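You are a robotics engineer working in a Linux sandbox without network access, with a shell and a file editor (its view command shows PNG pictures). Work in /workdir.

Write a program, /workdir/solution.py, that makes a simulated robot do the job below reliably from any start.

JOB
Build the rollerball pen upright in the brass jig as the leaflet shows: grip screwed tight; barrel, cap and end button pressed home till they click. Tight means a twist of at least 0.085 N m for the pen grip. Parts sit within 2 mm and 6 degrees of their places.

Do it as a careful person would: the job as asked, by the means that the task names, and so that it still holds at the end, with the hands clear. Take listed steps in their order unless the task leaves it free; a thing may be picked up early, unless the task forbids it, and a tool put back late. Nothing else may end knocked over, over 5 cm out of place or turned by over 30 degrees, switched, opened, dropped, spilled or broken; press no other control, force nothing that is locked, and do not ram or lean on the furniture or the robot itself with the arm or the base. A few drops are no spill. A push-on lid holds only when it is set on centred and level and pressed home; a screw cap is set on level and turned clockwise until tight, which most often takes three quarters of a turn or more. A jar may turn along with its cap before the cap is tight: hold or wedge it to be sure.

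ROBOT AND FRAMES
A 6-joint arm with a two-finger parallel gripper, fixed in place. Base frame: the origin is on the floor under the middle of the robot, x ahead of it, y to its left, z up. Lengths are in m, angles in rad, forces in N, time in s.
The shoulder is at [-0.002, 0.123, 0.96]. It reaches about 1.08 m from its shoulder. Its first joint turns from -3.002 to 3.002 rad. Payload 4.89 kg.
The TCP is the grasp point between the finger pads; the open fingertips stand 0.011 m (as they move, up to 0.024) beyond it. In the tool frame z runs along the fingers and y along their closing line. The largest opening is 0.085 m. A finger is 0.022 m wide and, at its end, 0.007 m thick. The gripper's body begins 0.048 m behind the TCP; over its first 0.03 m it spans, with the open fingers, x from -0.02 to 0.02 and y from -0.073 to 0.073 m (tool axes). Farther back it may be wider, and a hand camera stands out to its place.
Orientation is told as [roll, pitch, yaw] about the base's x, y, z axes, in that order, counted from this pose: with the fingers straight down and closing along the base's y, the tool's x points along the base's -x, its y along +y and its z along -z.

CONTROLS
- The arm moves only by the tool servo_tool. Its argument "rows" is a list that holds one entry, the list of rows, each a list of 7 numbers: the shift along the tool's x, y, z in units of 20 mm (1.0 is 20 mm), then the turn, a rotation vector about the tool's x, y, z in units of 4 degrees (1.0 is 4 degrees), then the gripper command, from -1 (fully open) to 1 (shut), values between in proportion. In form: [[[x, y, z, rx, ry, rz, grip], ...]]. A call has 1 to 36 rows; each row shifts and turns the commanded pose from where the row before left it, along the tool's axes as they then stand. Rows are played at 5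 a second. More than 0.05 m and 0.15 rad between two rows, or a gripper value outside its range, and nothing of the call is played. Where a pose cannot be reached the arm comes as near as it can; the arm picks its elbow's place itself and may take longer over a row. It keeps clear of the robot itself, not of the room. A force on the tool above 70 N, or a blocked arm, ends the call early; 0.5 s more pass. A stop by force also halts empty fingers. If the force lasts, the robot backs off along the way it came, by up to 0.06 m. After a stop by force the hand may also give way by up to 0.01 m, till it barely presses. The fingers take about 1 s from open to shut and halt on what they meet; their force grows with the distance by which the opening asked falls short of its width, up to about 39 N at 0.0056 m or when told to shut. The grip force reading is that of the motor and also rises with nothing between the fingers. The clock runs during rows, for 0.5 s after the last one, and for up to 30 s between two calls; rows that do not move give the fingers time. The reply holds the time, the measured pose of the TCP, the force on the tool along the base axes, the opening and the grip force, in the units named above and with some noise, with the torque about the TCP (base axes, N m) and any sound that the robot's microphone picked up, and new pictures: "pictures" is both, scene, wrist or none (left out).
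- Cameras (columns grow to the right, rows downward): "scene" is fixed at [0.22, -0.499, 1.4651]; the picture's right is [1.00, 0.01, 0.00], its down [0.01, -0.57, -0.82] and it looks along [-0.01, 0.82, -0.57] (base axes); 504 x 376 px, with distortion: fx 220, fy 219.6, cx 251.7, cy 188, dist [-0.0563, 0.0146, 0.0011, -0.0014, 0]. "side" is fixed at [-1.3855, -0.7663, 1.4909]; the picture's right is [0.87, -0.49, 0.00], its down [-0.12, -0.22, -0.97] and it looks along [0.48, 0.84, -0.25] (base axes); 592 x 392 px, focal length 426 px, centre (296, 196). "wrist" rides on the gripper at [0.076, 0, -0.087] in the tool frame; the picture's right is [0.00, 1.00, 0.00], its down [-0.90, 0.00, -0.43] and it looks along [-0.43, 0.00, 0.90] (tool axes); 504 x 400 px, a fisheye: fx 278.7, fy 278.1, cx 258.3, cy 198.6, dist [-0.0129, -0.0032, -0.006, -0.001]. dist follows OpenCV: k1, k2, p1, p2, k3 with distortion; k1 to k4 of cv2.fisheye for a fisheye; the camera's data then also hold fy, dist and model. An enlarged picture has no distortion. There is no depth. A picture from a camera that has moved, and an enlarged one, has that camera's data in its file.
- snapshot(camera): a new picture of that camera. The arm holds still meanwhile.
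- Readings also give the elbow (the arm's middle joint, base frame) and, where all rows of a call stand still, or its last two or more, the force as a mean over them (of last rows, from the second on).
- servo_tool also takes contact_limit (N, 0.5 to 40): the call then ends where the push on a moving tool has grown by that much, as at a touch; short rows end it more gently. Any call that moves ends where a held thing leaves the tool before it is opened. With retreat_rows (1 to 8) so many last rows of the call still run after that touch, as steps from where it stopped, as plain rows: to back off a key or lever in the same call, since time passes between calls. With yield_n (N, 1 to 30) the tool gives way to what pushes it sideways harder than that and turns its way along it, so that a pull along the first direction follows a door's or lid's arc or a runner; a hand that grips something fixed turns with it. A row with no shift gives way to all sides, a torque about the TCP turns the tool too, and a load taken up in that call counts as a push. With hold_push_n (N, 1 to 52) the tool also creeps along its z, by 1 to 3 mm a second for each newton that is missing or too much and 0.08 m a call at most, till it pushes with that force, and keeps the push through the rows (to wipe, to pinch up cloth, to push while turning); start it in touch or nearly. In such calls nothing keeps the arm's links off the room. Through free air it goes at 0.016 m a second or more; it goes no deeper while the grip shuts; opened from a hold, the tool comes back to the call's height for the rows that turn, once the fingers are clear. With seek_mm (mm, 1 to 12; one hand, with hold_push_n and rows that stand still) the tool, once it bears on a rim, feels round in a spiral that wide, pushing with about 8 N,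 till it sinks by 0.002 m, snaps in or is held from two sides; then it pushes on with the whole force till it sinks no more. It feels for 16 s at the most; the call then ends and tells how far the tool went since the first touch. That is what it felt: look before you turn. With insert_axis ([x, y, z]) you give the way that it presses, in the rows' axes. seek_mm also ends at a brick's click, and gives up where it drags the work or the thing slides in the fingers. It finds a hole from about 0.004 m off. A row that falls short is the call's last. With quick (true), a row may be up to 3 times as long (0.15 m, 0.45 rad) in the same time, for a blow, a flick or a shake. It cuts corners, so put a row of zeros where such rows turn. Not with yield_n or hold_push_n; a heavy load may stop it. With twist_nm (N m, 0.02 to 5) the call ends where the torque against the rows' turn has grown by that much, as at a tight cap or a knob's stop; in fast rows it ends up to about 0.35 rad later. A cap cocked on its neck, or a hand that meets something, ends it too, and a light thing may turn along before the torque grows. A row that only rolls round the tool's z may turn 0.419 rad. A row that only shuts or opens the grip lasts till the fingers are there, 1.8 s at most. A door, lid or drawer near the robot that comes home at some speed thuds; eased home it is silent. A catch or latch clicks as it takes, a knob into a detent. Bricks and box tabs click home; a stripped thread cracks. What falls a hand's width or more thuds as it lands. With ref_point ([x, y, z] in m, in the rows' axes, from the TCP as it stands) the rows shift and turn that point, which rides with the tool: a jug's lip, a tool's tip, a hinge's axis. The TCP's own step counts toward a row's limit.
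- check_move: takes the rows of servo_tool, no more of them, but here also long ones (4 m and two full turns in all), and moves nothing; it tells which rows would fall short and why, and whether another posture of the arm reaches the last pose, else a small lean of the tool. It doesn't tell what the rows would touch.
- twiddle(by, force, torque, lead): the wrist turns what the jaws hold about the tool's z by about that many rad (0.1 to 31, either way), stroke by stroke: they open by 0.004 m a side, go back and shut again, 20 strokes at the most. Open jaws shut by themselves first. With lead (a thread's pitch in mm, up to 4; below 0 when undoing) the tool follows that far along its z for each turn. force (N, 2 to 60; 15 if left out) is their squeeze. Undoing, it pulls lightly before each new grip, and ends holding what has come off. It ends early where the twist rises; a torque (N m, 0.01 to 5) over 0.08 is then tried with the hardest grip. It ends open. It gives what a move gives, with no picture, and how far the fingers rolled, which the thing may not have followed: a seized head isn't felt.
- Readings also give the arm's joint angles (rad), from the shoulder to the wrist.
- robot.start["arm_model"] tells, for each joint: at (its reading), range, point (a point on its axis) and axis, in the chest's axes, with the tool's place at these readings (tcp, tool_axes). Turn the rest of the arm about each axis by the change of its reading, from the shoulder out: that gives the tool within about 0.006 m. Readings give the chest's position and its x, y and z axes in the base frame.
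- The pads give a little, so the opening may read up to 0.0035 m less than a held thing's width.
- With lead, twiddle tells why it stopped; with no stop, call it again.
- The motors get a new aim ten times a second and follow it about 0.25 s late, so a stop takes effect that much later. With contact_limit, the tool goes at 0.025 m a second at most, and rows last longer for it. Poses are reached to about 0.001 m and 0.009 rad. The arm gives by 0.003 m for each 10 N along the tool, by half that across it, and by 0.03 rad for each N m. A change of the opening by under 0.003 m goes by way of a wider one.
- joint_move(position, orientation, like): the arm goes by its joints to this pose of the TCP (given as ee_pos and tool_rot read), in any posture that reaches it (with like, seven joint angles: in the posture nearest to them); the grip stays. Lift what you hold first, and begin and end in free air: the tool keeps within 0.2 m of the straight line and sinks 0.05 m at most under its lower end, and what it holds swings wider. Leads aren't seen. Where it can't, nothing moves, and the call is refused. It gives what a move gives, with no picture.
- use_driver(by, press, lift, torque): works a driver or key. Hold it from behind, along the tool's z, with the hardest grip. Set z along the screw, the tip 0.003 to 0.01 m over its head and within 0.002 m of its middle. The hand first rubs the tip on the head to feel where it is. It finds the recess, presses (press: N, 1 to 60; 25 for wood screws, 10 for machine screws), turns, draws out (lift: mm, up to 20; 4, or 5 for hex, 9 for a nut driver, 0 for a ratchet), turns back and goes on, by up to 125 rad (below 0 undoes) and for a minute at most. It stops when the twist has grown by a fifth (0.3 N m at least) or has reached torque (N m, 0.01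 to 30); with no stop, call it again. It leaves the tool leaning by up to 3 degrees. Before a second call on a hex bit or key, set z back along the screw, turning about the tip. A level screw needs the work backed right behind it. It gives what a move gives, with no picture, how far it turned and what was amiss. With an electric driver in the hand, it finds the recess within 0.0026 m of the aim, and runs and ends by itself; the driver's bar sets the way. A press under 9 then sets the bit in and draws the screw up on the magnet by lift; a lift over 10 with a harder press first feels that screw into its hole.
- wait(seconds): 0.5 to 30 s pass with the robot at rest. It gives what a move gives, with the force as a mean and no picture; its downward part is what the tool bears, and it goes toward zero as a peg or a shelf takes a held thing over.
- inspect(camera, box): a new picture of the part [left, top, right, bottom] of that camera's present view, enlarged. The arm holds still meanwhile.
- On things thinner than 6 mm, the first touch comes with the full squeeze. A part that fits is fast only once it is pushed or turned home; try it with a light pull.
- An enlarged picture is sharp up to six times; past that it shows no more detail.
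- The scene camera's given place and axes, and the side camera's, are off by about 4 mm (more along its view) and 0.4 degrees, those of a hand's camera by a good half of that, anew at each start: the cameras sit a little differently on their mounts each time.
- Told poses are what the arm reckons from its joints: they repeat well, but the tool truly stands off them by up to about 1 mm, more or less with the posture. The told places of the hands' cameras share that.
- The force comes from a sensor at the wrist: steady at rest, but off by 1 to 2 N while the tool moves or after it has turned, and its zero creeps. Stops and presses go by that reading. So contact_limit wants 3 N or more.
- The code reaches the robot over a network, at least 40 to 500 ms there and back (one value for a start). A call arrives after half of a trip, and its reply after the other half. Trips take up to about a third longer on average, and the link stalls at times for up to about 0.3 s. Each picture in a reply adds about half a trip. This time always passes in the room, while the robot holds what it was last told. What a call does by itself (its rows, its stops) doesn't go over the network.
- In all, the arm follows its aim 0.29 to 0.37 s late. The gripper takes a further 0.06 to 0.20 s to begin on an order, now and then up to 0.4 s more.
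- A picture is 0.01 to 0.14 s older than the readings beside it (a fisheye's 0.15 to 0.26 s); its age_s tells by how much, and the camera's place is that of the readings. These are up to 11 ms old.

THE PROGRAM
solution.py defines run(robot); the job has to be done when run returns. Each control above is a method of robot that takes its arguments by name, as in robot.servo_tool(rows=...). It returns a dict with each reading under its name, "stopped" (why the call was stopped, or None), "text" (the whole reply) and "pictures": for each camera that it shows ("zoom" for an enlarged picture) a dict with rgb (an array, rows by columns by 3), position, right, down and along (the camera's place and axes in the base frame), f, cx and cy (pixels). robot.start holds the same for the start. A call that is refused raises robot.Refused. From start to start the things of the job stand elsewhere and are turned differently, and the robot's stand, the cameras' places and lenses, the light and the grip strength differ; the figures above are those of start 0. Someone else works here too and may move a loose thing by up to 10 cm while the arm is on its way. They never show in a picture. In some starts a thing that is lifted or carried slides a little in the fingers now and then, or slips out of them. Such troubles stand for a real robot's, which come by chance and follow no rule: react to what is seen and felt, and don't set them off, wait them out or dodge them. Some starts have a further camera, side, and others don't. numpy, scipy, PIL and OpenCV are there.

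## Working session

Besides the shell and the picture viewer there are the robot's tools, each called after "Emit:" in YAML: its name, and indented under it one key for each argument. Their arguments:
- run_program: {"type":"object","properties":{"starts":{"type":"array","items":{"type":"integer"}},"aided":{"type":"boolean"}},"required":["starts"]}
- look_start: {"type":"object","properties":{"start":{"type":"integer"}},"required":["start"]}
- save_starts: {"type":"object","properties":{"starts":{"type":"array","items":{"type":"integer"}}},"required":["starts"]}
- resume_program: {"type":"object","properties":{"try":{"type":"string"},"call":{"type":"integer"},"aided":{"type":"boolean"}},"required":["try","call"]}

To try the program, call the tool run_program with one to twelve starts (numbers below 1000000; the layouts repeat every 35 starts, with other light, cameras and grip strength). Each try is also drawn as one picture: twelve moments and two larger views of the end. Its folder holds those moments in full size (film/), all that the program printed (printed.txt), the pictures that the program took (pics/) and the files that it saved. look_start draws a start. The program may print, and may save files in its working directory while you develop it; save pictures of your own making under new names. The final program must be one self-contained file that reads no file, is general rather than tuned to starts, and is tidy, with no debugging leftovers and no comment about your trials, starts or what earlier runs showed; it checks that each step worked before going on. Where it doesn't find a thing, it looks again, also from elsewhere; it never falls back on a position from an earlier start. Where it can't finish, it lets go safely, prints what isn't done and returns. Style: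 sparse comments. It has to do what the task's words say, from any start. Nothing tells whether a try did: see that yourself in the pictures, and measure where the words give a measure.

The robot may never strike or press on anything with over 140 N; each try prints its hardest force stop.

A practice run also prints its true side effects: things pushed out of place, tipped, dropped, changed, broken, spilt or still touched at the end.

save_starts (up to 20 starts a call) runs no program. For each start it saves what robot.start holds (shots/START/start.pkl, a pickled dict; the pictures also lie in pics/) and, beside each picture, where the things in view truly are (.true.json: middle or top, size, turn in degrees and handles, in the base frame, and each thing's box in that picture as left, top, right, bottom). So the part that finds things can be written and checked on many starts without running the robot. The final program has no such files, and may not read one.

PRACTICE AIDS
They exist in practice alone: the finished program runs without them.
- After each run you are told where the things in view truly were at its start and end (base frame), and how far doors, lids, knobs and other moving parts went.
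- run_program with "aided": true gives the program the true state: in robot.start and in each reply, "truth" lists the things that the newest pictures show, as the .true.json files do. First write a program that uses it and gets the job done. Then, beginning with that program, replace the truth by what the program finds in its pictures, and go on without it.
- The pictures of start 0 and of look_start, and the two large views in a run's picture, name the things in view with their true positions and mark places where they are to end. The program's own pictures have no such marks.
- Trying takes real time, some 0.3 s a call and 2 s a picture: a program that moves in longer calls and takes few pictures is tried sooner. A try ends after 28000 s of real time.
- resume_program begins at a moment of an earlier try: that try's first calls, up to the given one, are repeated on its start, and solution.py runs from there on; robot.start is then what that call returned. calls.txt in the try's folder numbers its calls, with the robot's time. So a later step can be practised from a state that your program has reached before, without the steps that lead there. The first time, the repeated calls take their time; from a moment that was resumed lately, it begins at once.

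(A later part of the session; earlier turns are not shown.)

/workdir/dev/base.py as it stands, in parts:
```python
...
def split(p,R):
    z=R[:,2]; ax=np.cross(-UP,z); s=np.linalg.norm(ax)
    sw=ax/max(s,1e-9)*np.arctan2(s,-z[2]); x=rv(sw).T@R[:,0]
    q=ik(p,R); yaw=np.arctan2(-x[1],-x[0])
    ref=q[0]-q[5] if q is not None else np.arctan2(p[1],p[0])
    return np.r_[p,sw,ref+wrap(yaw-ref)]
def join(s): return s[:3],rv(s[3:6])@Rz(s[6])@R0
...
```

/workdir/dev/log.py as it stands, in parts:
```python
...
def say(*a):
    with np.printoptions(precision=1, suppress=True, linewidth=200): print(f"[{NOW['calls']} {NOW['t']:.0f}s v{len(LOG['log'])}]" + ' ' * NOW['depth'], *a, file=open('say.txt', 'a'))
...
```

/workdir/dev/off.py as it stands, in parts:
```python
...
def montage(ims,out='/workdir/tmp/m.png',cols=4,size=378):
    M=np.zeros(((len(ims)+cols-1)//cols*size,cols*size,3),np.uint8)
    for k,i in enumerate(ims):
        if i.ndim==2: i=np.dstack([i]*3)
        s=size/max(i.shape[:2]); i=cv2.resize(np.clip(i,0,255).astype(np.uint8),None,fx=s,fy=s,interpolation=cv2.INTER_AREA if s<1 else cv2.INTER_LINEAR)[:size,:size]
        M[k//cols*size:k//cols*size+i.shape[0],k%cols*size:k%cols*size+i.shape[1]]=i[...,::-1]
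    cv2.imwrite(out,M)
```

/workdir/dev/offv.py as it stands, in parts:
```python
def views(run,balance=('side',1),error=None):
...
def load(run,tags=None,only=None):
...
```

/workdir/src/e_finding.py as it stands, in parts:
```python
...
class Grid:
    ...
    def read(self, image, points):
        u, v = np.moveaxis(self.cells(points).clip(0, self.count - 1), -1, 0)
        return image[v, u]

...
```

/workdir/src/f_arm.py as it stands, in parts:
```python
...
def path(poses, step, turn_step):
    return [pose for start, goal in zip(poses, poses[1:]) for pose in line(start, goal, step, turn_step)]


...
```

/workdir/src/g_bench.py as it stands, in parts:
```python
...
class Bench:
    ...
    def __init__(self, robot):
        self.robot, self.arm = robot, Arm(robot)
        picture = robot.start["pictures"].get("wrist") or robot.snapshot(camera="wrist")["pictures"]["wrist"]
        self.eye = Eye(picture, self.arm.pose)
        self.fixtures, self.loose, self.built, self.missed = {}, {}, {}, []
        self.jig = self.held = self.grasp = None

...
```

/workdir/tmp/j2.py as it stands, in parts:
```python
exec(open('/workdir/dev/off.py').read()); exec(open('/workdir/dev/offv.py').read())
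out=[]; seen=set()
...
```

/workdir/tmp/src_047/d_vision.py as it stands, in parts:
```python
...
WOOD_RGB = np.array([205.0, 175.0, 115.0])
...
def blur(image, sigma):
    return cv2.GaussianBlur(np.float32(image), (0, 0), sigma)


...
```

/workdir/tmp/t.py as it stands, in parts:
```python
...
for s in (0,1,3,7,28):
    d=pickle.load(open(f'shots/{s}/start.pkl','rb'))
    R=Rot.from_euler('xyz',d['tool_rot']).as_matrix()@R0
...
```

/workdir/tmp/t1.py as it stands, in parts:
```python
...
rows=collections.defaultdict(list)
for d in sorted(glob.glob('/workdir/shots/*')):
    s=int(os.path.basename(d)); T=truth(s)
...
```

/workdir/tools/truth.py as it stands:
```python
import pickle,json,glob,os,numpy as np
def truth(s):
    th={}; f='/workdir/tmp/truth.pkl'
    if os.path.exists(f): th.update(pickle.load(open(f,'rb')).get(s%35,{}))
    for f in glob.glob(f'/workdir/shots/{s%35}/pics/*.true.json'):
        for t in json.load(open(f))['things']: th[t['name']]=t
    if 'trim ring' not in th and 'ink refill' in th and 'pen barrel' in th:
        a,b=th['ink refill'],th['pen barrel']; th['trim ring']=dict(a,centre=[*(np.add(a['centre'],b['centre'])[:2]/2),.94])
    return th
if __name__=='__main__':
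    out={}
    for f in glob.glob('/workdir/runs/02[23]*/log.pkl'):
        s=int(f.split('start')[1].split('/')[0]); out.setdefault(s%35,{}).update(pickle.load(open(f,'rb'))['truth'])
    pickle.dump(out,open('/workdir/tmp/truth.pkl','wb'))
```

```bash
cd /workdir; export OMP_NUM_THREADS=1 OPENBLAS_NUM_THREADS=1; cat dev/slide.py; cat > tmp/j3.py <<'E'
import pickle,sys
with open(f'/workdir/runs/{sys.argv[1]}/views.pkl','rb') as f:
    i=0
    while f.peek(1):
        e=pickle.load(f); i+=1
        if i<int(sys.argv[2]) or i>int(sys.argv[3]): continue
        T={t['name']:t for t in e['truth'] or []}
        print(i,e['call'],e['tag'],e['part'],{n.split()[-1]:([round(x*1e3,1) for x in T[n]['centre']],T[n]['tilt']) for n in ('pen barrel','ink refill','trim ring','pen grip') if n in T})
E
python3 tmp/j3.py 050_start267 42 80; grep -n "" runs/050_start267/say.txt | sed -n 140,230p | cut -c1-150
```

```text
_pick = Job.pick
_rng = np.random.default_rng()
_slid = collections.Counter()
def pick(self, part, plan):
    real = self.loose[part]; _slid[part] += 1
    if _slid[part] > 2 or _rng.random() > 0.8: return _pick(self, part, plan)
    most = dict(barrel=14, refill=21, grip=9, cap=12).get(part.name, 3.5)
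    u, a = _rng.uniform(0.3, 1) * most * MM, _rng.uniform(-4, 4) * MM
    axes = pad_axes(plan.hand); d = u * UP + a * axes[:, 0]
    if abs(real.axis[2]) < 0.5:
        down = plan.goal.R.T @ UP; d = plan.hand.R @ down * u if plan.direct else a * axes[:, 0]
        d[2] = np.clip(d[2], 0, 1.5 * MM)
    say('SLIDE RAISED', d * 1e3)
    self.loose[part] = real.shifted(d)
    try: _pick(self, part, plan._replace(hand=plan.hand.shifted(d)))
    except Trouble: self.loose[part] = real; raise
Job.pick = pick
42 94 measure_pen barrel {'barrel': ([800.0, 366.0, 1011.0], 1), 'refill': ([677.0, 508.0, 967.0], 0), 'ring': ([722.0, 547.0, 940.0], 0), 'grip': ([673.0, 354.0, 915.0], 0)}
43 109 see_on_pen barrel {'barrel': ([767.0, 357.0, 961.0], 0), 'refill': ([677.0, 508.0, 967.0], 0), 'ring': ([722.0, 547.0, 940.0], 0), 'grip': ([673.0, 354.0, 915.0], 0)}
44 111 see_on_pen barrel {'barrel': ([767.0, 357.0, 961.0], 0), 'refill': ([677.0, 508.0, 967.0], 0), 'ring': ([722.0, 547.0, 940.0], 0), 'grip': ([673.0, 354.0, 915.0], 0)}
45 114 approach refill {'barrel': ([767.0, 357.0, 961.0], 0), 'refill': ([677.0, 508.0, 967.0], 0), 'ring': ([722.0, 547.0, 940.0], 0), 'grip': ([673.0, 354.0, 915.0], 0)}
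46 122 measure_grasp refill {'barrel': ([767.0, 357.0, 961.0], 0), 'refill': ([804.0, 365.0, 1070.0], 2), 'ring': ([722.0, 547.0, 940.0], 0), 'grip': ([673.0, 354.0, 915.0], 0)}
47 123 measure_grasp refill {'barrel': ([767.0, 357.0, 961.0], 0), 'refill': ([804.0, 365.0, 1070.0], 2), 'ring': ([722.0, 547.0, 940.0], 0), 'grip': ([673.0, 354.0, 915.0], 0)}
48 124 measure_pen refill {'barrel': ([767.0, 357.0, 961.0], 0), 'refill': ([804.0, 365.0, 1070.0], 2), 'ring': ([722.0, 547.0, 940.0], 0), 'grip': ([673.0, 354.0, 915.0], 0)}
49 136 see_on_pen refill {'barrel': ([767.0, 357.0, 961.0], 0), 'refill': ([767.0, 358.0, 977.0], 0), 'ring': ([722.0, 547.0, 940.0], 0), 'grip': ([673.0, 354.0, 915.0], 0)}
50 138 see_on_pen refill {'barrel': ([767.0, 357.0, 961.0], 0), 'refill': ([767.0, 358.0, 977.0], 0), 'ring': ([722.0, 547.0, 940.0], 0), 'grip': ([673.0, 354.0, 915.0], 0)}
51 141 approach trim ring {'barrel': ([767.0, 357.0, 961.0], 0), 'refill': ([767.0, 358.0, 977.0], 0), 'ring': ([722.0, 547.0, 940.0], 0), 'grip': ([673.0, 354.0, 915.0], 0)}
52 151 examine trim ring {'barrel': ([767.0, 357.0, 961.0], 0), 'refill': ([767.0, 358.0, 977.0], 0), 'ring': ([723.0, 546.0, 940.0], 0), 'grip': ([673.0, 354.0, 915.0], 0)}
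53 153 examine trim ring {'barrel': ([767.0, 357.0, 961.0], 0), 'refill': ([767.0, 358.0, 977.0], 0), 'ring': ([723.0, 546.0, 940.0], 0), 'grip': ([673.0, 354.0, 915.0], 0)}
54 156 approach trim ring {'barrel': ([767.0, 357.0, 961.0], 0), 'refill': ([767.0, 358.0, 977.0], 0), 'ring': ([723.0, 546.0, 940.0], 0), 'grip': ([673.0, 354.0, 915.0], 0)}
55 164 measure_grasp trim ring {'barrel': ([767.0, 357.0, 961.0], 0), 'refill': ([767.0, 358.0, 977.0], 0), 'ring': ([800.0, 368.0, 1047.0], 2), 'grip': ([673.0, 354.0, 915.0], 0)}
56 165 measure_pen trim ring {'barrel': ([767.0, 357.0, 961.0], 0), 'refill': ([767.0, 358.0, 977.0], 0), 'ring': ([800.0, 368.0, 1047.0], 2), 'grip': ([673.0, 354.0, 915.0], 0)}
57 177 see_on_pen trim ring {'barrel': ([767.0, 357.0, 961.0], 0), 'refill': ([767.0, 358.0, 977.0], 0), 'ring': ([767.0, 357.0, 1002.0], 0), 'grip': ([673.0, 354.0, 915.0], 0)}
58 179 see_on_pen trim ring {'barrel': ([767.0, 357.0, 961.0], 0), 'refill': ([767.0, 358.0, 977.0], 0), 'ring': ([767.0, 357.0, 1002.0], 0), 'grip': ([673.0, 354.0, 915.0], 0)}
59 182 approach grip {'barrel': ([767.0, 357.0, 961.0], 0), 'refill': ([767.0, 358.0, 977.0], 0), 'ring': ([767.0, 357.0, 1002.0], 0), 'grip': ([673.0, 354.0, 915.0], 0)}
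60 190 measure_grasp grip {'barrel': ([767.0, 357.0, 961.0], 0), 'refill': ([767.0, 358.0, 977.0], 0), 'ring': ([767.0, 357.0, 1002.0], 0), 'grip': ([803.0, 364.0, 1058.0], 0)}
61 191 measure_pen grip {'barrel': ([767.0, 357.0, 961.0], 0), 'refill': ([767.0, 358.0, 977.0], 0), 'ring': ([767.0, 357.0, 1002.0], 0), 'grip': ([803.0, 364.0, 1058.0], 0)}
62 246 measure_grasp grip {'barrel': ([767.0, 358.0, 962.0], 0), 'refill': ([767.0, 357.0, 978.0], 0), 'ring': ([768.0, 358.0, 1003.0], 0), 'grip': ([798.0, 363.0, 1064.0], 0)}
63 247 measure_pen grip {'barrel': ([767.0, 358.0, 962.0], 0), 'refill': ([767.0, 357.0, 978.0], 0), 'ring': ([768.0, 358.0, 1003.0], 0), 'grip': ([798.0, 363.0, 1064.0], 0)}
64 269 measure_grasp grip {'barrel': ([767.0, 357.0, 962.0], 0), 'refill': ([767.0, 357.0, 978.0], 0), 'ring': ([768.0, 358.0, 1003.0], 0), 'grip': ([800.0, 364.0, 1062.0], 0)}
65 270 measure_pen grip {'barrel': ([767.0, 357.0, 962.0], 0), 'refill': ([767.0, 357.0, 978.0], 0), 'ring': ([768.0, 358.0, 1003.0], 0), 'grip': ([800.0, 364.0, 1062.0], 0)}
66 331 examine grip {'barrel': ([767.0, 357.0, 962.0], 0), 'refill': ([768.0, 358.0, 979.0], 0), 'ring': ([768.0, 358.0, 1003.0], 0), 'grip': ([632.0, 254.0, 933.0], 0)}
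67 333 examine grip {'barrel': ([767.0, 357.0, 962.0], 0), 'refill': ([768.0, 358.0, 979.0], 0), 'ring': ([768.0, 358.0, 1003.0], 0), 'grip': ([632.0, 254.0, 933.0], 0)}
68 336 approach grip {'barrel': ([767.0, 357.0, 962.0], 0), 'refill': ([768.0, 358.0, 979.0], 0), 'ring': ([768.0, 358.0, 1003.0], 0), 'grip': ([632.0, 254.0, 933.0], 0)}
69 343 measure_grasp grip {'barrel': ([767.0, 357.0, 962.0], 0), 'refill': ([768.0, 358.0, 979.0], 0), 'ring': ([768.0, 358.0, 1003.0], 0), 'grip': ([799.0, 369.0, 1060.0], 0)}
70 344 measure_pen grip {'barrel': ([767.0, 357.0, 962.0], 0), 'refill': ([768.0, 358.0, 979.0], 0), 'ring': ([768.0, 358.0, 1003.0], 0), 'grip': ([799.0, 369.0, 1060.0], 0)}
71 397 measure_grasp grip {'barrel': ([767.0, 357.0, 963.0], 0), 'refill': ([768.0, 358.0, 979.0], 0), 'ring': ([768.0, 357.0, 1004.0], 0), 'grip': ([801.0, 371.0, 1063.0], 1)}
72 398 measure_pen grip {'barrel': ([767.0, 357.0, 963.0], 0), 'refill': ([768.0, 358.0, 979.0], 0), 'ring': ([768.0, 357.0, 1004.0], 0), 'grip': ([801.0, 371.0, 1063.0], 1)}
73 438 see_on_pen grip {'barrel': ([767.0, 357.0, 963.0], 1), 'refill': ([767.0, 357.0, 980.0], 1), 'ring': ([768.0, 357.0, 1004.0], 1), 'grip': ([768.0, 357.0, 1024.0], 1)}
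74 440 see_on_pen grip {'barrel': ([767.0, 357.0, 963.0], 1), 'refill': ([767.0, 357.0, 980.0], 1), 'ring': ([768.0, 357.0, 1004.0], 1), 'grip': ([768.0, 357.0, 1024.0], 1)}
75 443 measure_pen grip {'barrel': ([767.0, 357.0, 963.0], 1), 'refill': ([767.0, 357.0, 980.0], 1), 'ring': ([768.0, 357.0, 1004.0], 1), 'grip': ([768.0, 357.0, 1024.0], 1)}
76 454 see_on_pen grip {'barrel': ([767.0, 357.0, 963.0], 0), 'refill': ([767.0, 358.0, 979.0], 0), 'ring': ([767.0, 358.0, 1004.0], 0), 'grip': ([767.0, 357.0, 1021.0], 0)}
77 456 see_on_pen grip {'barrel': ([767.0, 357.0, 963.0], 0), 'refill': ([767.0, 358.0, 979.0], 0), 'ring': ([767.0, 358.0, 1004.0], 0), 'grip': ([767.0, 357.0, 1021.0], 0)}
78 459 approach grip {'barrel': ([767.0, 357.0, 963.0], 0), 'refill': ([767.0, 358.0, 979.0], 0), 'ring': ([767.0, 358.0, 1004.0], 0), 'grip': ([767.0, 357.0, 1021.0], 0)}
79 466 measure_grasp grip {'barrel': ([802.0, 366.0, 994.0], 0), 'refill': ([801.0, 367.0, 1010.0], 0), 'ring': ([802.0, 367.0, 1035.0], 0), 'grip': ([802.0, 366.0, 1052.0], 0)}
80 467 measure_pen grip {'barrel': ([802.0, 366.0, 994.0], 0), 'refill': ([801.0, 367.0, 1010.0], 0), 'ring': ([802.0, 367.0, 1035.0], 0), 'grip': ([802.0, 366.0, 1052.0], 0)}
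140:[344 690s v70]   pen off [-0.5 -0.2]
141:[349 703s v70]    descend 49.8 3.5 free foot [ -0.6  -0.7 114.8] F [-0.2, 0.0, 0.0]
142:[353 710s v70]     descend 9.6 3.5 met foot [ -0.1  -0.2 109.2] F [0.1, -0.1, 0.0]
143:[356 715s v70]     descend 7.1 3.5 met foot [ -0.8  -0.4 111.5] F [1.0, 0.4, 0.4]
144:[361 723s v70]     descend 8.8 3.5 met foot [ -0.6  -0.1 109.6] F [-0.1, 0.2, 0.4]
145:[364 728s v70]     descend 7.4 3.5 met foot [  0.2   0.3 109.5] F [0.2, 0.0, 0.5]
146:[367 734s v70]     descend 7.0 3.5 met foot [  0.6  -0.1 109.5] F [0.2, 0.2, 1.0]
147:[372 742s v70]     descend 6.6 3.5 met foot [  0.4  -0.2 109.6] F [-0.1, -0.1, 0.6]
148:[375 747s v70]     descend 7.1 3.5 met foot [ -0.2  -0.9 109.6] F [-0.1, 0.0, 0.7]
149:[378 752s v70]     descend 7.2 3.5 met foot [ -0.2   0.4 111.7] F [0.3, -0.2, 0.6]
150:[382 759s v70]     descend 9.2 3.5 met foot [ -0.1  -0.8 109.8] F [0.0, 0.2, 0.4]
151:[385 764s v70]     descend 7.2 3.5 met foot [  0.8  -0.7 109.7] F [0.0, 0.1, 0.5]
152:[390 772s v70]     descend 7.1 3.5 met foot [  0.9  -0.1 111.7] F [0.0, 0.0, 0.1]
153:[393 777s v70]     descend 9.7 3.5 met foot [  0.3  -0.5 110.1] F [-0.3, 0.2, 0.5]
154:[394 779s v70]  feel_in False
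155:[397 783s v71]   fit fit_grasp q 0.61 moved [0.2 0.2 0.2] turn [-0.2  0.4  0. ] err [ 0.5 -0.1  0.1] tilt 1/1
156:[397 783s v71]   fit fit_grasp q 0.61 moved [0.  0.2 0.4] turn [-0.2  0.4  0. ] err [ 0.3 -0.2  0.4] tilt 1/1
157:[397 783s v71]   fit fit_grasp q 0.61 moved [-0. -0.  0.] turn [0. 0. 0.] err [ 0.3 -0.2  0.4] tilt 1/1
158:[398 783s v72]   pen off [ 0.3 -0.6]
159:[403 796s v72]    descend 50.1 3.5 free foot [  0.5  -1.5 113.1] F [0.1, 0.0, 0.2]
160:[406 802s v72]     descend 8.7 3.5 met foot [  0.3  -0.8 109.9] F [0.6, 0.6, 0.6]
161:[411 810s v72]     descend 7.4 3.5 met foot [  0.5  -0.3 109.8] F [0.2, -0.1, 0.5]
162:[416 817s v72]     descend 7.2 3.5 met foot [ -0.4  -0.5 111.9] F [0.5, 0.3, 0.5]
163:[419 823s v72]     descend 9.3 3.5 met foot [  1.1  -0.6 112.4] F [-0.1, 0.4, 0.2]
164:[424 831s v72]     descend 10.1 3.5 met foot [  0.3  -1.2 110.9] F [0.1, -0.5, 0.1]
165:[429 839s v72]     descend 9.2 3.5 met foot [  0.4  -0.  111.8] F [-0.4, 0.1, 0.5]
166:[432 845s v72]     descend 9.7 3.5 met foot [  0.5  -1.1 110. ] F [-0.2, 0.4, 0.7]
167:[432 845s v72]  feel_in True
168:[433 847s v72]     descend 7.0 4.5 met foot [  0.7  -1.  108.1] F [-0.1, 0.3, 0.4]
169:[440 859s v74]    fit see_on_pen q 0.41 moved [ 0.6 -0.8  5.6] turn [0.1 0.5 0. ] err [ 0.8 -0.6 -0.2] tilt 1/1
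170:[440 859s v74]  on pen 5.6 yaw 0.0
171:[443 865s v75]    pen off [ 0.2 -0.5]
172:[447 915s v75]      twiddle 12.008 [0.7677, 0.3579, 1.0326] [0.49, -0.17, -0.03]
173:[448 969s v75]      * twiddle  the twist at the wrist rose to the torque asked for [1.6, 0.9, 0.1]
174:[448 969s v75]      twiddle 7.103 [0.7673, 0.3583, 1.0317] [-0.25, 0.14, 0.0]
175:[449 976s v75]      twiddle 0.803 [0.7675, 0.3584, 1.0317] [-0.17, 0.09, -0.02]
176:[450 984s v75]      twiddle 0.803 [0.7681, 0.3581, 1.0318] [-0.05, 0.03, 0.03]
177:[452 988s v75]  screw
178:[456 995s v77]    fit see_on_pen q 0.43 moved [-0.3 -0.2  2.6] turn [-0.1 -0.1 -0. ] err [ 0.9  0.  -0.2] tilt 0/0
179:[456 995s v77]  on pen 2.6 yaw -0.0
180:[456 995s v77]  plan direct 1.0 lean 0 -> 0 open 21.7
181:[459 1001s v78]   fit approach q 0.3 moved [-0.4 -0.1 -0. ] turn [ 0.   0.1 -0. ] err [ 0.8  0.1 -0.2] tilt 0/0
182:[463 1010s v78]  picked w 13.6 miss [0.1 0.4 0.2]
183:[464 1013s v78]  !! MOVED ink refill [0.767, 0.358, 0.979] [0.766, 0.358, 1.033] 0 0 last seen 463
184:[464 1013s v78]  !! MOVED trim ring [0.767, 0.358, 1.004] [0.766, 0.357, 1.058] 0 0 last seen 463
185:[464 1013s v78]  !! MOVED pen barrel [0.767, 0.357, 0.963] [0.766, 0.357, 1.017] 0 0 last seen 463
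186:[464 1013s v78]     * servo_tool heard: pop None [0.1, -0.1, -0.4]
187:[465 1015s v78]  !! MOVED ink refill [0.766, 0.358, 1.033] [0.801, 0.367, 1.01] 0 0 last seen 464
188:[465 1015s v78]  !! MOVED trim ring [0.766, 0.357, 1.058] [0.802, 0.367, 1.035] 0 0 last seen 464
189:[465 1015s v78]  !! MOVED pen barrel [0.766, 0.357, 1.017] [0.802, 0.366, 0.994] 0 0 last seen 464
190:[466 1015s v79]   fit fit_grasp q 0.07 moved [ 0.4 -0.5  0.1] turn [-0.1 -0.1  0. ] err [ 1.1 -0.1 10.3] tilt 0/0
191:[466 1015s v79]   fit fit_grasp q 0.41 moved [  0.2  -0.7 -10.5] turn [0.1 0.2 0. ] err [ 0.9 -0.2 -0.2] tilt 0/0
192:[466 1015s v79]   fit fit_grasp q 0.49 moved [-0.1 -0.1  0.2] turn [-0.1 -0.1  0. ] err [ 0.8 -0.3 -0. ] tilt 0/0
193:[467 1015s v80]   pen off [0. 0.]
194:[468 1019s v80]  !! MOVED ink refill [0.801, 0.367, 1.01] [0.767, 0.358, 1.036] 0 0 last seen 467
195:[468 1019s v80]  !! MOVED trim ring [0.802, 0.367, 1.035] [0.767, 0.358, 1.061] 0 0 last seen 467
196:[468 1019s v80]  !! MOVED pen barrel [0.802, 0.366, 0.994] [0.767, 0.357, 1.02] 0 0 last seen 467
197:[469 1022s v80]   !! MOVED ink refill [0.767, 0.358, 1.036] [0.767, 0.358, 1.004] 0 0 last seen 468
198:[469 1022s v80]   !! MOVED trim ring [0.767, 0.358, 1.061] [0.768, 0.358, 1.028] 0 0 last seen 468
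199:[469 1022s v80]   !! MOVED pen barrel [0.767, 0.357, 1.02] [0.767, 0.357, 0.987] 0 0 last seen 468
200:[469 1022s v80]    descend 50.0 3.5 met foot [  0.7  -0.1 131.2] F [0.2, -0.5, -4.4]
201:[472 1026s v80]    !! MOVED trim ring [0.767, 0.358, 1.031] [0.767, 0.358, 1.027] 0 0 last seen 471
202:[472 1026s v80]    !! MOVED pen barrel [0.767, 0.357, 0.99] [0.767, 0.357, 0.986] 0 0 last seen 471
203:[472 1026s v80]     descend 29.1 3.5 met foot [  0.2  -0.2 130.4] F [0.2, 0.3, -0.7]
204:[472 1026s v80]  feel_in False
205:[473 1028s v80]  !! MOVED ink refill [0.767, 0.358, 1.003] [0.767, 0.358, 1.045] 0 0 last seen 472
206:[473 1028s v80]  !! MOVED trim ring [0.767, 0.358, 1.027] [0.767, 0.358, 1.069] 0 0 last seen 472
207:[473 1028s v80]  !! MOVED pen barrel [0.767, 0.357, 0.986] [0.767, 0.358, 1.028] 0 0 last seen 472
208:[474 1030s v80]  !! MOVED ink refill [0.767, 0.358, 1.045] [0.801, 0.367, 1.022] 0 0 last seen 473
209:[474 1030s v80]  !! MOVED trim ring [0.767, 0.358, 1.069] [0.801, 0.367, 1.047] 0 0 last seen 473
210:[474 1030s v80]  !! MOVED pen barrel [0.767, 0.358, 1.028] [0.801, 0.367, 1.006] 0 0 last seen 473
211:[475 1030s v81]   fit fit_grasp q 0.49 moved [-0.3  0.1 -0.1] turn [-0.   0.1  0. ] err [ 1.  -0.5 -0. ] tilt 0/0
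212:[475 1030s v81]   fit fit_grasp q 0.49 moved [-0.2  0.1 -0.3] turn [-0.1  0.2  0. ] err [ 1.1 -0.4 -0.2] tilt 0/0
213:[475 1030s v81]   fit fit_grasp q 0.49 moved [ 0.  0. -0.] turn [0.1 0.  0. ] err [ 1.1 -0.4 -0.2] tilt 0/0
214:[476 1030s v82]   pen off [0. 0.]
215:[477 1034s v82]  !! MOVED ink refill [0.801, 0.367, 1.022] [0.767, 0.358, 1.037] 0 0 last seen 476
216:[477 1034s v82]  !! MOVED trim ring [0.801, 0.367, 1.047] [0.767, 0.358, 1.062] 0 0 last seen 476
217:[477 1034s v82]  !! MOVED pen barrel [0.801, 0.367, 1.006] [0.767, 0.357, 1.021] 0 0 last seen 476
218:[481 1042s v82]   !! MOVED ink refill [0.767, 0.358, 1.037] [0.767, 0.358, 1.005] 0 0 last seen 480
219:[481 1042s v82]   !! MOVED trim ring [0.768, 0.358, 1.062] [0.768, 0.358, 1.03] 0 0 last seen 480
220:[481 1042s v82]   !! MOVED pen barrel [0.768, 0.358, 1.021] [0.767, 0.357, 0.989] 0 0 last seen 480
221:[481 1042s v82]    descend 50.7 3.5 met foot [  0.6   0.1 132.7] F [-0.4, -0.2, -2.7]
222:[485 1047s v82]     descend 29.4 3.5 met foot [ -0.   -0.  131.2] F [0.2, -0.2, -6.0]
223:[485 1047s v82]  feel_in False
224:[486 1050s v82]  !! MOVED ink refill [0.767, 0.358, 1.004] [0.767, 0.358, 1.047] 0 0 last seen 485
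225:[486 1050s v82]  !! MOVED trim ring [0.768, 0.358, 1.028] [0.767, 0.358, 1.071] 0 0 last seen 485
226:[486 1050s v82]  !! MOVED pen barrel [0.767, 0.357, 0.987] [0.767, 0.357, 1.03] 0 0 last seen 485
227:[487 1052s v82]  !! MOVED ink refill [0.767, 0.358, 1.047] [0.801, 0.367, 1.021] 0 0 last seen 486
228:[487 1052s v82]  !! MOVED trim ring [0.767, 0.358, 1.071] [0.802, 0.367, 1.046] 0 0 last seen 486
229:[487 1052s v82]  !! MOVED pen barrel [0.767, 0.357, 1.03] [0.802, 0.367, 1.005] 0 0 last seen 486
230:[488 1052s v83]   fit fit_grasp q 0.5 moved [ 0.  -0.2  0. ] turn [-0.1  0.3  0. ] err [ 0.8 -0.5  0.3] tilt 0/0
```

```bash
cd /workdir; sed -n '/^class Part/,$p' src/c_models.py; cat > tmp/j4.py <<'E'
import glob,re,sys
name=sys.argv[1]
for f in sorted(glob.glob('/workdir/runs/0[2-5]*/say.txt')):
    t=open(f).read()
    if '== '+name not in t: continue
    s=t.split('== '+name)[1].split('] ==')[0]
    out=[]
    for l in s.split('\n'):
        m=re.search(r'descend \S+ (\S+) (met|free) foot \[ *(\S+) +(\S+) +(\S+?) *\]',l)
        if m and m[2]=='met' and abs(float(m[3]))<5: out.append(m[5])
        if 'feel_in' in l: out.append('T' if 'True' in l else 'F')
        m=re.search(r'on pen (\S+)',l)
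        if m: out.append('['+m[1]+']')
    print(f.split('/')[-2][:3],f.split('start')[1][:3],' '.join(out)[:150])
E
python3 tmp/j4.py grip
```

```text
class Part:
    """A part of the pen. Heights on the part count from its foot, heights on the pen from the table (mm)."""

    def __init__(self, name, make, colours, mark, rests, zone, clear, base, mouth, seat, click=0, slots=(), period=0.0):
        self.name, self.shape, self.rough = name, make(0.6), make(1.2)
        self.colours, self.mark = colours, UP * mark * MM      # its most telling colours, and where they are
        self.rests = rests                                     # the ways in which it can lie or stand
        self.zone = np.array(zone) * MM                        # where it is gripped
        self.clear = np.array(clear) * MM                      # how low the pads may reach: at worst, and at best
        self.base = base                                       # the part that it goes on
        self.mouth, self.seat = mouth * MM, seat * MM          # where its foot enters, and where it ends
        self.click = click                                     # a push (N) that clicks it home
        self.slots = np.array(slots).reshape(-1, 3) * MM       # its places on the parts block
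        self.period = period                                   # of its flats; 0 if it is round
        self.length = self.shape.corners[:, 2].max()
        self.girth = np.ptp(self.shape.corners, axis=0).min()
        self.middle, self.slender = UP * self.length / 2, self.length > 0.06


STANDING, HEADLONG, LYING = attitudes([0], 1), attitudes([180], 1), attitudes([90], 36)
LEANING, PROPPED = attitudes([30, 50, 70], 24, range(0, 360, 45)), attitudes([68, 80, 100, 112], 90)
HOLES = [(-60, 0, 6), (60, 0, 6)]
BARREL = Part("barrel", make_barrel, [RED], 44, [attitudes([0], 1, range(0, 60, 10)), attitudes([90], 72), PROPPED],
              zone=(50, 88), clear=(38, 50), base=None, mouth=44, seat=12, click=22, slots=HOLES, period=np.pi / 3)
REFILL = Part("refill", make_refill, [BLUE], 6, [STANDING, attitudes([90], 180), PROPPED],
              zone=(70, 108), clear=(60, 96), base=BARREL, mouth=110, seat=16, slots=HOLES)
RING = Part("trim ring", make_ring, [BRASS], 2, [STANDING, LYING],
            zone=(0, 4), clear=(-4, -2), base=BARREL, mouth=110, seat=100, slots=(0, 0, 38))
GRIP = Part("grip", make_grip, [BLACK, BRASS], 13, [STANDING, LYING],
            zone=(0, 21), clear=(-1, 3), base=BARREL, mouth=110, seat=104)
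CAP = Part("cap", make_cap, [RED], 23, [STANDING, LYING, PROPPED],
           zone=(8, 45), clear=(3, 12), base=GRIP, mouth=126, seat=104, click=20)
CLIP = Part("clip", make_clip, [BRASS], 2, [attitudes([88], 24, (-67.5, 0, 67.5)), attitudes([180], 24), LEANING],
            zone=(0, 4), clear=(-8, -3), base=CAP, mouth=161, seat=150, period=np.pi / 2)
BUTTON = Part("end button", make_button, [BLACK], 7, [STANDING, HEADLONG, LYING],
              zone=(0, 10.6), clear=(-3.5, 2), base=CAP, mouth=161, seat=154, click=16)
PARTS = (BARREL, REFILL, RING, GRIP, CAP, CLIP, BUTTON)

JIG, BLOCK, BOARD, LEAFLET, WALL = make_jig(1.0), make_block(1.5), make_board(1.5), make_leaflet(5), make_wall()
SLABS = (JIG, BOARD, BLOCK)
ROUGH_JIG = make_jig(3).skirt((-65, 65, -45, -33), (-65, 65, 33, 45), (-65, -53, -30, 30), (53, 65, -30, 30))
ROUGH_LEAFLET = make_leaflet(12).skirt((-230, 230, -130, -100), (-270, -215, -100, -40), (215, 270, -100, -40))
026 3/s 107.5 T 107.5 [3.6] [0.7]
027 1/s 107.8 T 107.8 [3.4] [0.7]
027 22/ 107.4 T 107.4 [3.4] [0.5]
027 30/ 111.5 108.4 T 108. [3.2] [0.5]
027 7/s 107.1 T 107.1 [3.8] [0.7]
028 140 107.4 T 107.4 [3.6] [0.5]
028 142 107.3 T 107.2 [3.7] [-0.4]
028 145 109.9 108.1 T 108.1 [3.8] [0.8]
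028 152 109.3 109.3 107.1 T 107.1 [3.8] [0.9]
028 154 108.2 T 107.2 [3.6] [0.5]
028 160 107. T 107. [3.7] [0.3]
028 172 107.7 T 107.7 [3.7] [1.0]
030 144 110.5 110.5 109.8 110.2 107.8 T 107.8 [3.8] [0.7]
030 148 108. T 108. [3.6] [0.7]
030 149 106.7 T 106.7 [4.0] [0.7]
030 152 107.3 T 107.3 [3.4] [0.4]
030 164 109.5 107.9 T 107.9 [4.4] [1.0]
030 166 107.5 T 107.5 [3.4] [0.5]
030 167 109.9 107.9 T 107.9 [3.6] [0.5]
035 144 107.9 T 107.9 [3.4] [0.6]
035 146 107.6 T 107.6 [3.6] [0.1]
035 150 T 107.1 [3.8] [0.5]
035 151 107.3 T 107.3 [3.6] [1.0]
035 153 107.5 T 107.5 [3.8] [0.7]
035 155 109.7 109.4 109.9 107.7 T 110.2 110.2 110.4 110.1 110.3 112.5 110.1 112.7 112.7 110.6 112.5 110.7 110.7 110.8 110.7 F 111.7 111.7 114.2 112.1 111.9 11
035 156 107.2 T 107.2 [3.6] [0.6]
035 157 107.2 T 107.2 [3.3] [0.6]
037 193 107.6 T 107.6 [3.7] [0.4]
037 194 107.2 T 107.1 [3.5] [0.8]
037 196 107.5 T 107.4 [4.0] [0.6]
037 198 107.1 T 107.1 [3.5] [0.6]
037 200 107.3 T 107.3 [3.5] [0.4]
037 203 107.6 T 107.5 [3.2] [0.0]
037 204 108.2 T 108.2 [3.6] [0.6]
037 206 107.3 T 107.3 [3.5] [0.7]
038 190 107.4 T 107.4 [3.9] [0.6]
038 192 110.8 110.8 108.4 T 107.6 [3.3] [0.5]
038 209 107.1 T 107.1 [3.5] [0.8]
038 211 107.2 T 107.2 [3.4] [0.0]
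038 217 107.5 T 107.5 [3.7] [0.8]
040 222 107.6 T 107.6 [3.9] [0.6]
040 230 107.5 T 107.5 [3.8] [0.5]
040 234 107.6 T 107.6 [3.6] [0.7]
040 238 107.1 T 107.2 [3.3] [0.2]
040 240 106.6 T 106.6 [3.5] [0.5]
040 243 110.1 109.3 108.7 T 107.8 [3.8] [0.1]
040 246 107.3 T 107.3 [3.8] [0.7]
040 247 107.7 T 107.6 [3.8] [0.9]
046 245 107.4 T 107.4 [3.6] [0.7]
046 248 108. T 108. [3.6] [0.3]
046 249 107.1 T 107.1 [3.6] [0.9]
046 250 107.6 T 107.5 [3.6] [0.5]
046 251 107.4 T 107.4 [3.5] [0.4]
046 252 107.2 T 107.2 [3.7] [0.4]
046 253 107.2 T 107.2 [3.1] [0.4]
046 254 107.5 T 107.4 [3.8] [0.8]
047 255 110.1 108.2 T 108.2 [3.7] [1.2]
047 256 107. T 107. [4.2] [0.5]
047 258 107.5 T 107.5 [3.5] [0.5]
047 259 107.5 T 107.5 [3.2] [0.5]
047 261 107.4 T 107.4 [4.1] [0.9]
047 283 108.9 107.5 T 107.5 [4.0] [0.6]
047 287 107.5 T 107.5 [3.1] [0.6]
047 289 109. 107.6 T 107.6 [4.1] [0.4]
050 260 107.6 T 107.6 [3.4] [0.4]
050 262 108.1 T 108.1 [3.8] [0.3]
050 267 112.2 112.2 112.2 112.1 114.2 112.6 114.6 115.1 114.8 112.9 114.8 112.6 F 108.9 108.9 108.7 T 109.8 110.1 109.9 109.9 110.1 110.1 109.9 110. 111.6 112
050 272 112.5 112.3 110.3 T 107.9 [3.6] [0.7]
050 277 122. 116.8 117. 117. 116.5 114.3 114.2 116.3 114.5 114.5 114.6 114.5 116.8 F 109.4 109.4 109.3 111.4 111.4 109.4 T 108. [4.1] [1.3]
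```

```bash
cd /workdir; cat > tmp/j5.py <<'E'
import glob,re,sys,numpy as np
for name in ['barrel','refill','trim ring','grip','cap','clip','end button']:
    last=[];alls=[]
    for f in sorted(glob.glob('/workdir/runs/0[3-5]*/say.txt')):
        t=open(f).read()
        if '== '+name not in t: continue
        s=t.split('== '+name)[1].split('] ==')[0]
        v=[float(x) for x in re.findall(r'on pen (-?[\d.]+)',s)]
        if not v: continue
        if name=='end button': v=v[:1]
        last.append(v[-1]); alls+= [x for x in v[:-1] if x>1.2 and not (name=='grip' and x>3)]
    a=np.array(last); print(name,len(a),'median',np.median(a),'sd',a[abs(a)<2].std().round(2),np.sort(a)[[0,1,2,-5,-4,-3,-2,-1]],'earlier',sorted(alls))
E
python3 tmp/j5.py; for p in cap "end button" barrel; do python3 tmp/j4.py "$p" | tail -26 | cut -c1-110; echo; done
```

```text
barrel 59 median 0.6 sd 0.21 [0.  0.1 0.1 0.8 0.8 0.8 0.9 1. ] earlier [2.6]
refill 60 median 0.2 sd 0.32 [-2.3 -0.7 -0.6  0.6  0.6  0.6  0.6  1. ] earlier []
trim ring 58 median 0.8 sd 0.26 [0.2 0.3 0.3 1.1 1.1 1.1 1.3 1.4] earlier []
grip 56 median 0.6 sd 0.26 [0.  0.  0.1 1.  1.  1.2 1.3 2.6] earlier []
cap 55 median 0.4 sd 0.24 [-0.1 -0.1 -0.   0.7  0.7  0.8  0.9  1. ] earlier [1.5, 2.1]
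clip 54 median 0.9 sd 0.23 [0.3 0.4 0.4 1.2 1.2 1.2 1.3 1.3] earlier [1.4, 1.4, 1.4, 1.6]
end button 54 median 0.8500000000000001 sd 0.27 [0.3 0.4 0.4 1.3 1.9 2.1 2.3 2.5] earlier []
040 234 T [0.1]
040 238 T [0.1]
040 240 T [0.7]
040 243 T [0.3]
040 246 T [0.4]
040 247 T [0.5]
046 245 T [0.3]
046 248 T [0.3]
046 249 T [0.4]
046 250 T [0.7]
046 251 T [0.6]
046 252 T [0.5]
046 253 T [-0.1]
046 254 T [0.3]
047 255 T [0.6]
047 256 T [0.2]
047 258 T [0.3]
047 259 T [0.3]
047 261 T [0.7]
047 283 T [0.5]
047 287 T [0.7]
047 289 T [0.3]
050 260 T [0.1]
050 262 T [1.5] [-0.1]
050 272 136.5 T 115.8 [0.1]
050 277 T [0.7]

040 230 T 156.1 [2.1] [0.7] [0.8] [1.1]
040 234 T [0.4] [0.9]
040 240 T [1.0] [1.0]
040 243 T [0.6] [0.7]
040 246 T [1.0] [1.3]
040 247 T [1.1] [1.0]
041 238 T [0.8] [1.0]
046 245 T [0.6] [1.3]
046 249 T [1.2] [1.3]
046 250 T [1.0] [1.3]
046 251 T [0.6] [0.7] [0.8]
046 252 T [0.8] [0.5] [0.5] [0.5]
046 253 T [0.6] [0.4]
046 254 T 154.7 [0.7] [1.0]
047 255 T [1.2] [1.4]
047 256 T [1.0] [0.8]
047 258 T [0.5] [1.4]
047 259 T [0.9] [1.5]
047 261 T [1.1] [1.6]
047 283 T [0.9] [1.6]
047 287 T [0.9] [0.7]
047 289 T [0.7] [0.9]
050 260 163.1 162.5 157.8 T [0.7] [0.9]
050 262 T [0.7] [0.9]
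050 272 T [0.8] [1.4]
050 277 156.9 T 156.8 [1.0] [1.2]

040 238 T [0.4]
040 240 T [0.7]
040 243 T [0.4]
040 246 T [0.5]
040 247 T [0.6]
046 245 T 22.5 T [2.6] [0.4]
046 248 T [0.6]
046 249 T [0.6]
046 250 T [0.8]
046 251 T [0.4]
046 252 T [0.5]
046 253 T [0.0]
046 254 T [0.5]
047 255 T [0.9]
047 256 T [0.8]
047 258 T [0.3]
047 259 T [0.7]
047 261 T 22.7 T 22.9 T 23.5 T [1.0]
047 283 T [0.2]
047 287 T [0.5]
047 289 T [0.6]
050 260 51. 51. 51.1 51. 50.9 51. 49.9 49.1 T [0.1]
050 262 T [0.3]
050 267 T 19.5 [0.8]
050 272 53.7 54.6 F T [0.4]
050 277 42. T [0.4]
```

Emit:
save_starts:
  starts: [1000,1001,1002,1003,1004,1005,1006,1007,1008,1009,1010,1011,1012,1013,1014,1015,1016,1017,1018,1019]

```text
shots/1000: start.pkl, pics/000_scene.true.json, pics/000_wrist.true.json, pics/000_side.true.json
shots/1001: start.pkl, pics/000_scene.true.json, pics/000_wrist.true.json, pics/000_side.true.json
shots/1002: start.pkl, pics/000_scene.true.json, pics/000_wrist.true.json, pics/000_side.true.json
shots/1003: start.pkl, pics/000_scene.true.json, pics/000_wrist.true.json, pics/000_side.true.json
shots/1004: start.pkl, pics/000_scene.true.json, pics/000_wrist.true.json, pics/000_side.true.json
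shots/1005: start.pkl, pics/000_scene.true.json, pics/000_wrist.true.json, pics/000_side.true.json
shots/1006: start.pkl, pics/000_scene.true.json, pics/000_wrist.true.json, pics/000_side.true.json
shots/1007: start.pkl, pics/000_scene.true.json, pics/000_wrist.true.json, pics/000_side.true.json
shots/1008: start.pkl, pics/000_scene.true.json, pics/000_wrist.true.json, pics/000_side.true.json
shots/1009: start.pkl, pics/000_scene.true.json, pics/000_wrist.true.json, pics/000_side.true.json
shots/1010: start.pkl, pics/000_scene.true.json, pics/000_wrist.true.json, pics/000_side.true.json
shots/1011: start.pkl, pics/000_scene.true.json, pics/000_wrist.true.json, pics/000_side.true.json
shots/1012: start.pkl, pics/000_scene.true.json, pics/000_wrist.true.json, pics/000_side.true.json
shots/1013: start.pkl, pics/000_scene.true.json, pics/000_wrist.true.json, pics/000_side.true.json
shots/1014: start.pkl, pics/000_scene.true.json, pics/000_wrist.true.json, pics/000_side.true.json
shots/1015: start.pkl, pics/000_scene.true.json, pics/000_wrist.true.json, pics/000_side.true.json
shots/1016: start.pkl, pics/000_scene.true.json, pics/000_wrist.true.json, pics/000_side.true.json
shots/1017: start.pkl, pics/000_scene.true.json, pics/000_wrist.true.json, pics/000_side.true.json
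shots/1018: start.pkl, pics/000_scene.true.json, pics/000_wrist.true.json, pics/000_side.true.json
shots/1019: start.pkl, pics/000_scene.true.json, pics/000_wrist.true.json, pics/000_side.true.json
```

Emit:
save_starts:
  starts: [1020,1021,1022,1023,1024,1025,1026,1027,1028,1029,1030,1031,1032,1033,1034,1035,1036,1037,1038,1039]

```text
shots/1020: start.pkl, pics/000_scene.true.json, pics/000_wrist.true.json, pics/000_side.true.json
shots/1021: start.pkl, pics/000_scene.true.json, pics/000_wrist.true.json, pics/000_side.true.json
shots/1022: start.pkl, pics/000_scene.true.json, pics/000_wrist.true.json, pics/000_side.true.json
shots/1023: start.pkl, pics/000_scene.true.json, pics/000_wrist.true.json, pics/000_side.true.json
shots/1024: start.pkl, pics/000_scene.true.json, pics/000_wrist.true.json, pics/000_side.true.json
shots/1025: start.pkl, pics/000_scene.true.json, pics/000_wrist.true.json, pics/000_side.true.json
shots/1026: start.pkl, pics/000_scene.true.json, pics/000_wrist.true.json, pics/000_side.true.json
shots/1027: start.pkl, pics/000_scene.true.json, pics/000_wrist.true.json, pics/000_side.true.json
shots/1028: start.pkl, pics/000_scene.true.json, pics/000_wrist.true.json, pics/000_side.true.json
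shots/1029: start.pkl, pics/000_scene.true.json, pics/000_wrist.true.json, pics/000_side.true.json
shots/1030: start.pkl, pics/000_scene.true.json, pics/000_wrist.true.json, pics/000_side.true.json
shots/1031: start.pkl, pics/000_scene.true.json, pics/000_wrist.true.json, pics/000_side.true.json
shots/1032: start.pkl, pics/000_scene.true.json, pics/000_wrist.true.json, pics/000_side.true.json
shots/1033: start.pkl, pics/000_scene.true.json, pics/000_wrist.true.json, pics/000_side.true.json
shots/1034: start.pkl, pics/000_scene.true.json, pics/000_wrist.true.json, pics/000_side.true.json
shots/1035: start.pkl, pics/000_scene.true.json, pics/000_wrist.true.json, pics/000_side.true.json
shots/1036: start.pkl, pics/000_scene.true.json, pics/000_wrist.true.json, pics/000_side.true.json
shots/1037: start.pkl, pics/000_scene.true.json, pics/000_wrist.true.json, pics/000_side.true.json
shots/1038: start.pkl, pics/000_scene.true.json, pics/000_wrist.true.json, pics/000_side.true.json
shots/1039: start.pkl, pics/000_scene.true.json, pics/000_wrist.true.json, pics/000_side.true.json
```

Emit:
save_starts:
  starts: [1040,1041,1042,1043,1044,1045,1046,1047,1048,1049,1050,1051,1052,1053,1054,1055,1056,1057,1058,1059]

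```text
shots/1040: start.pkl, pics/000_scene.true.json, pics/000_wrist.true.json, pics/000_side.true.json
shots/1041: start.pkl, pics/000_scene.true.json, pics/000_wrist.true.json, pics/000_side.true.json
shots/1042: start.pkl, pics/000_scene.true.json, pics/000_wrist.true.json, pics/000_side.true.json
shots/1043: start.pkl, pics/000_scene.true.json, pics/000_wrist.true.json, pics/000_side.true.json
shots/1044: start.pkl, pics/000_scene.true.json, pics/000_wrist.true.json, pics/000_side.true.json
shots/1045: start.pkl, pics/000_scene.true.json, pics/000_wrist.true.json, pics/000_side.true.json
shots/1046: start.pkl, pics/000_scene.true.json, pics/000_wrist.true.json, pics/000_side.true.json
shots/1047: start.pkl, pics/000_scene.true.json, pics/000_wrist.true.json, pics/000_side.true.json
shots/1048: start.pkl, pics/000_scene.true.json, pics/000_wrist.true.json, pics/000_side.true.json
shots/1049: start.pkl, pics/000_scene.true.json, pics/000_wrist.true.json, pics/000_side.true.json
shots/1050: start.pkl, pics/000_scene.true.json, pics/000_wrist.true.json, pics/000_side.true.json
shots/1051: start.pkl, pics/000_scene.true.json, pics/000_wrist.true.json, pics/000_side.true.json
shots/1052: start.pkl, pics/000_scene.true.json, pics/000_wrist.true.json, pics/000_side.true.json
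shots/1053: start.pkl, pics/000_scene.true.json, pics/000_wrist.true.json, pics/000_side.true.json
shots/1054: start.pkl, pics/000_scene.true.json, pics/000_wrist.true.json, pics/000_side.true.json
shots/1055: start.pkl, pics/000_scene.true.json, pics/000_wrist.true.json, pics/000_side.true.json
shots/1056: start.pkl, pics/000_scene.true.json, pics/000_wrist.true.json, pics/000_side.true.json
shots/1057: start.pkl, pics/000_scene.true.json, pics/000_wrist.true.json, pics/000_side.true.json
shots/1058: start.pkl, pics/000_scene.true.json, pics/000_wrist.true.json, pics/000_side.true.json
shots/1059: start.pkl, pics/000_scene.true.json, pics/000_wrist.true.json, pics/000_side.true.json
```

Emit:
save_starts:
  starts: [1060,1061,1062,1063,1064,1065,1066,1067,1068,1069,1070,1071,1072,1073,1074,1075,1076,1077,1078,271]

```text
shots/1060: start.pkl, pics/000_scene.true.json, pics/000_wrist.true.json, pics/000_side.true.json
shots/1061: start.pkl, pics/000_scene.true.json, pics/000_wrist.true.json, pics/000_side.true.json
shots/1062: start.pkl, pics/000_scene.true.json, pics/000_wrist.true.json, pics/000_side.true.json
shots/1063: start.pkl, pics/000_scene.true.json, pics/000_wrist.true.json, pics/000_side.true.json
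shots/1064: start.pkl, pics/000_scene.true.json, pics/000_wrist.true.json, pics/000_side.true.json
shots/1065: start.pkl, pics/000_scene.true.json, pics/000_wrist.true.json, pics/000_side.true.json
shots/1066: start.pkl, pics/000_scene.true.json, pics/000_wrist.true.json, pics/000_side.true.json
shots/1067: start.pkl, pics/000_scene.true.json, pics/000_wrist.true.json, pics/000_side.true.json
shots/1068: start.pkl, pics/000_scene.true.json, pics/000_wrist.true.json, pics/000_side.true.json
shots/1069: start.pkl, pics/000_scene.true.json, pics/000_wrist.true.json, pics/000_side.true.json
shots/1070: start.pkl, pics/000_scene.true.json, pics/000_wrist.true.json, pics/000_side.true.json
shots/1071: start.pkl, pics/000_scene.true.json, pics/000_wrist.true.json, pics/000_side.true.json
shots/1072: start.pkl, pics/000_scene.true.json, pics/000_wrist.true.json, pics/000_side.true.json
shots/1073: start.pkl, pics/000_scene.true.json, pics/000_wrist.true.json, pics/000_side.true.json
shots/1074: start.pkl, pics/000_scene.true.json, pics/000_wrist.true.json, pics/000_side.true.json
shots/1075: start.pkl, pics/000_scene.true.json, pics/000_wrist.true.json, pics/000_side.true.json
shots/1076: start.pkl, pics/000_scene.true.json, pics/000_wrist.true.json, pics/000_side.true.json
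shots/1077: start.pkl, pics/000_scene.true.json, pics/000_wrist.true.json, pics/000_side.true.json
shots/1078: start.pkl, pics/000_scene.true.json, pics/000_wrist.true.json, pics/000_side.true.json
shots/271: start.pkl, pics/000_scene.true.json, pics/000_wrist.true.json, pics/000_side.true.json
```

```bash
cd /workdir; export OMP_NUM_THREADS=1 OPENBLAS_NUM_THREADS=1; cat > tmp/j6.py <<'E'
exec(open('/workdir/dev/off.py').read())
rows=[]
for d in glob.glob('/workdir/shots/*'):
    s=int(os.path.basename(d)); P=pickle.load(open(d+'/start.pkl','rb'))['pictures']['wrist']; im=P['rgb']
    px=blur(im,.8)[::2,::2].reshape(-1,3)+1
    g=np.log(WOOD_RGB/WOOD_RGB[1]*px[:,1:2]/px)
    w=np.all(abs(g)<[.3,1,.26],1)&(px.max(1)>90)&(px.max(1)<248)
    m=np.median(g[w&(px[:,0]>=np.percentile(px[w,0],40))],0)
    gr=np.float32(im).mean(2); noise=np.median(abs(gr-cv2.medianBlur(gr,3)))
    rows.append((m[0],m[2],s,w.mean(),(im.max(2)>250).mean(),np.median(gr),noise,im))
A=np.array([r[:7] for r in rows]); print(len(A),A.mean(0),A.std(0))
pick=[]
for k in (0,1):
    o=np.argsort(A[:,k]); pick+=[*o[:3],*o[-3:]]
for k,sg in ((4,-1),(5,1),(6,-1)): pick+=[*np.argsort(sg*A[:,k])[:2]]
ims=[]
for i in pick:
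    print(A[i]); im=rows[i][7].copy(); cv2.putText(im,str(int(A[i,2])),(5,30),0,1,(0,255,0),2); ims.append(im)
montage(ims,cols=6,size=250)
E
python3 tmp/j6.py
```

```text
115 [  0.06  -0.11 721.28   0.51   0.07 144.19   0.52] [  0.04   0.05 471.65   0.09   0.07  17.47   0.22]
[  -0.05   -0.03 1057.      0.61    0.14  136.67    1.  ]
[  -0.04   -0.08 1065.      0.54    0.11  151.33    0.33]
[  -0.04    0.02 1050.      0.57    0.    104.67    0.33]
[   0.12   -0.17 1041.      0.52    0.02  153.      0.33]
[   0.13   -0.21 1016.      0.4     0.14  181.      1.  ]
[  0.25  -0.19 271.     0.4    0.05 148.     1.  ]
[   0.1    -0.24 1009.      0.5     0.09  129.67    0.67]
[   0.07   -0.22 1007.      0.59    0.11  160.      0.33]
[   0.13   -0.21 1016.      0.4     0.14  181.      1.  ]
[  0.    -0.01  11.     0.56   0.13 156.     0.33]
[  0.03  -0.01  25.     0.55   0.   106.33   1.  ]
[  -0.04    0.02 1050.      0.57    0.    104.67    0.33]
[   0.05   -0.07 1018.      0.42    0.31  172.33    0.33]
[   0.08   -0.17 1038.      0.33    0.28  190.33    0.33]
[ 0.05 -0.08 28.    0.39  0.   91.5   0.67]
[  -0.04    0.02 1050.      0.57    0.    104.67    0.33]
[   0.07   -0.13 1039.      0.52    0.05  147.33    1.  ]
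[   0.02   -0.09 1019.      0.44    0.    133.      1.  ]
```

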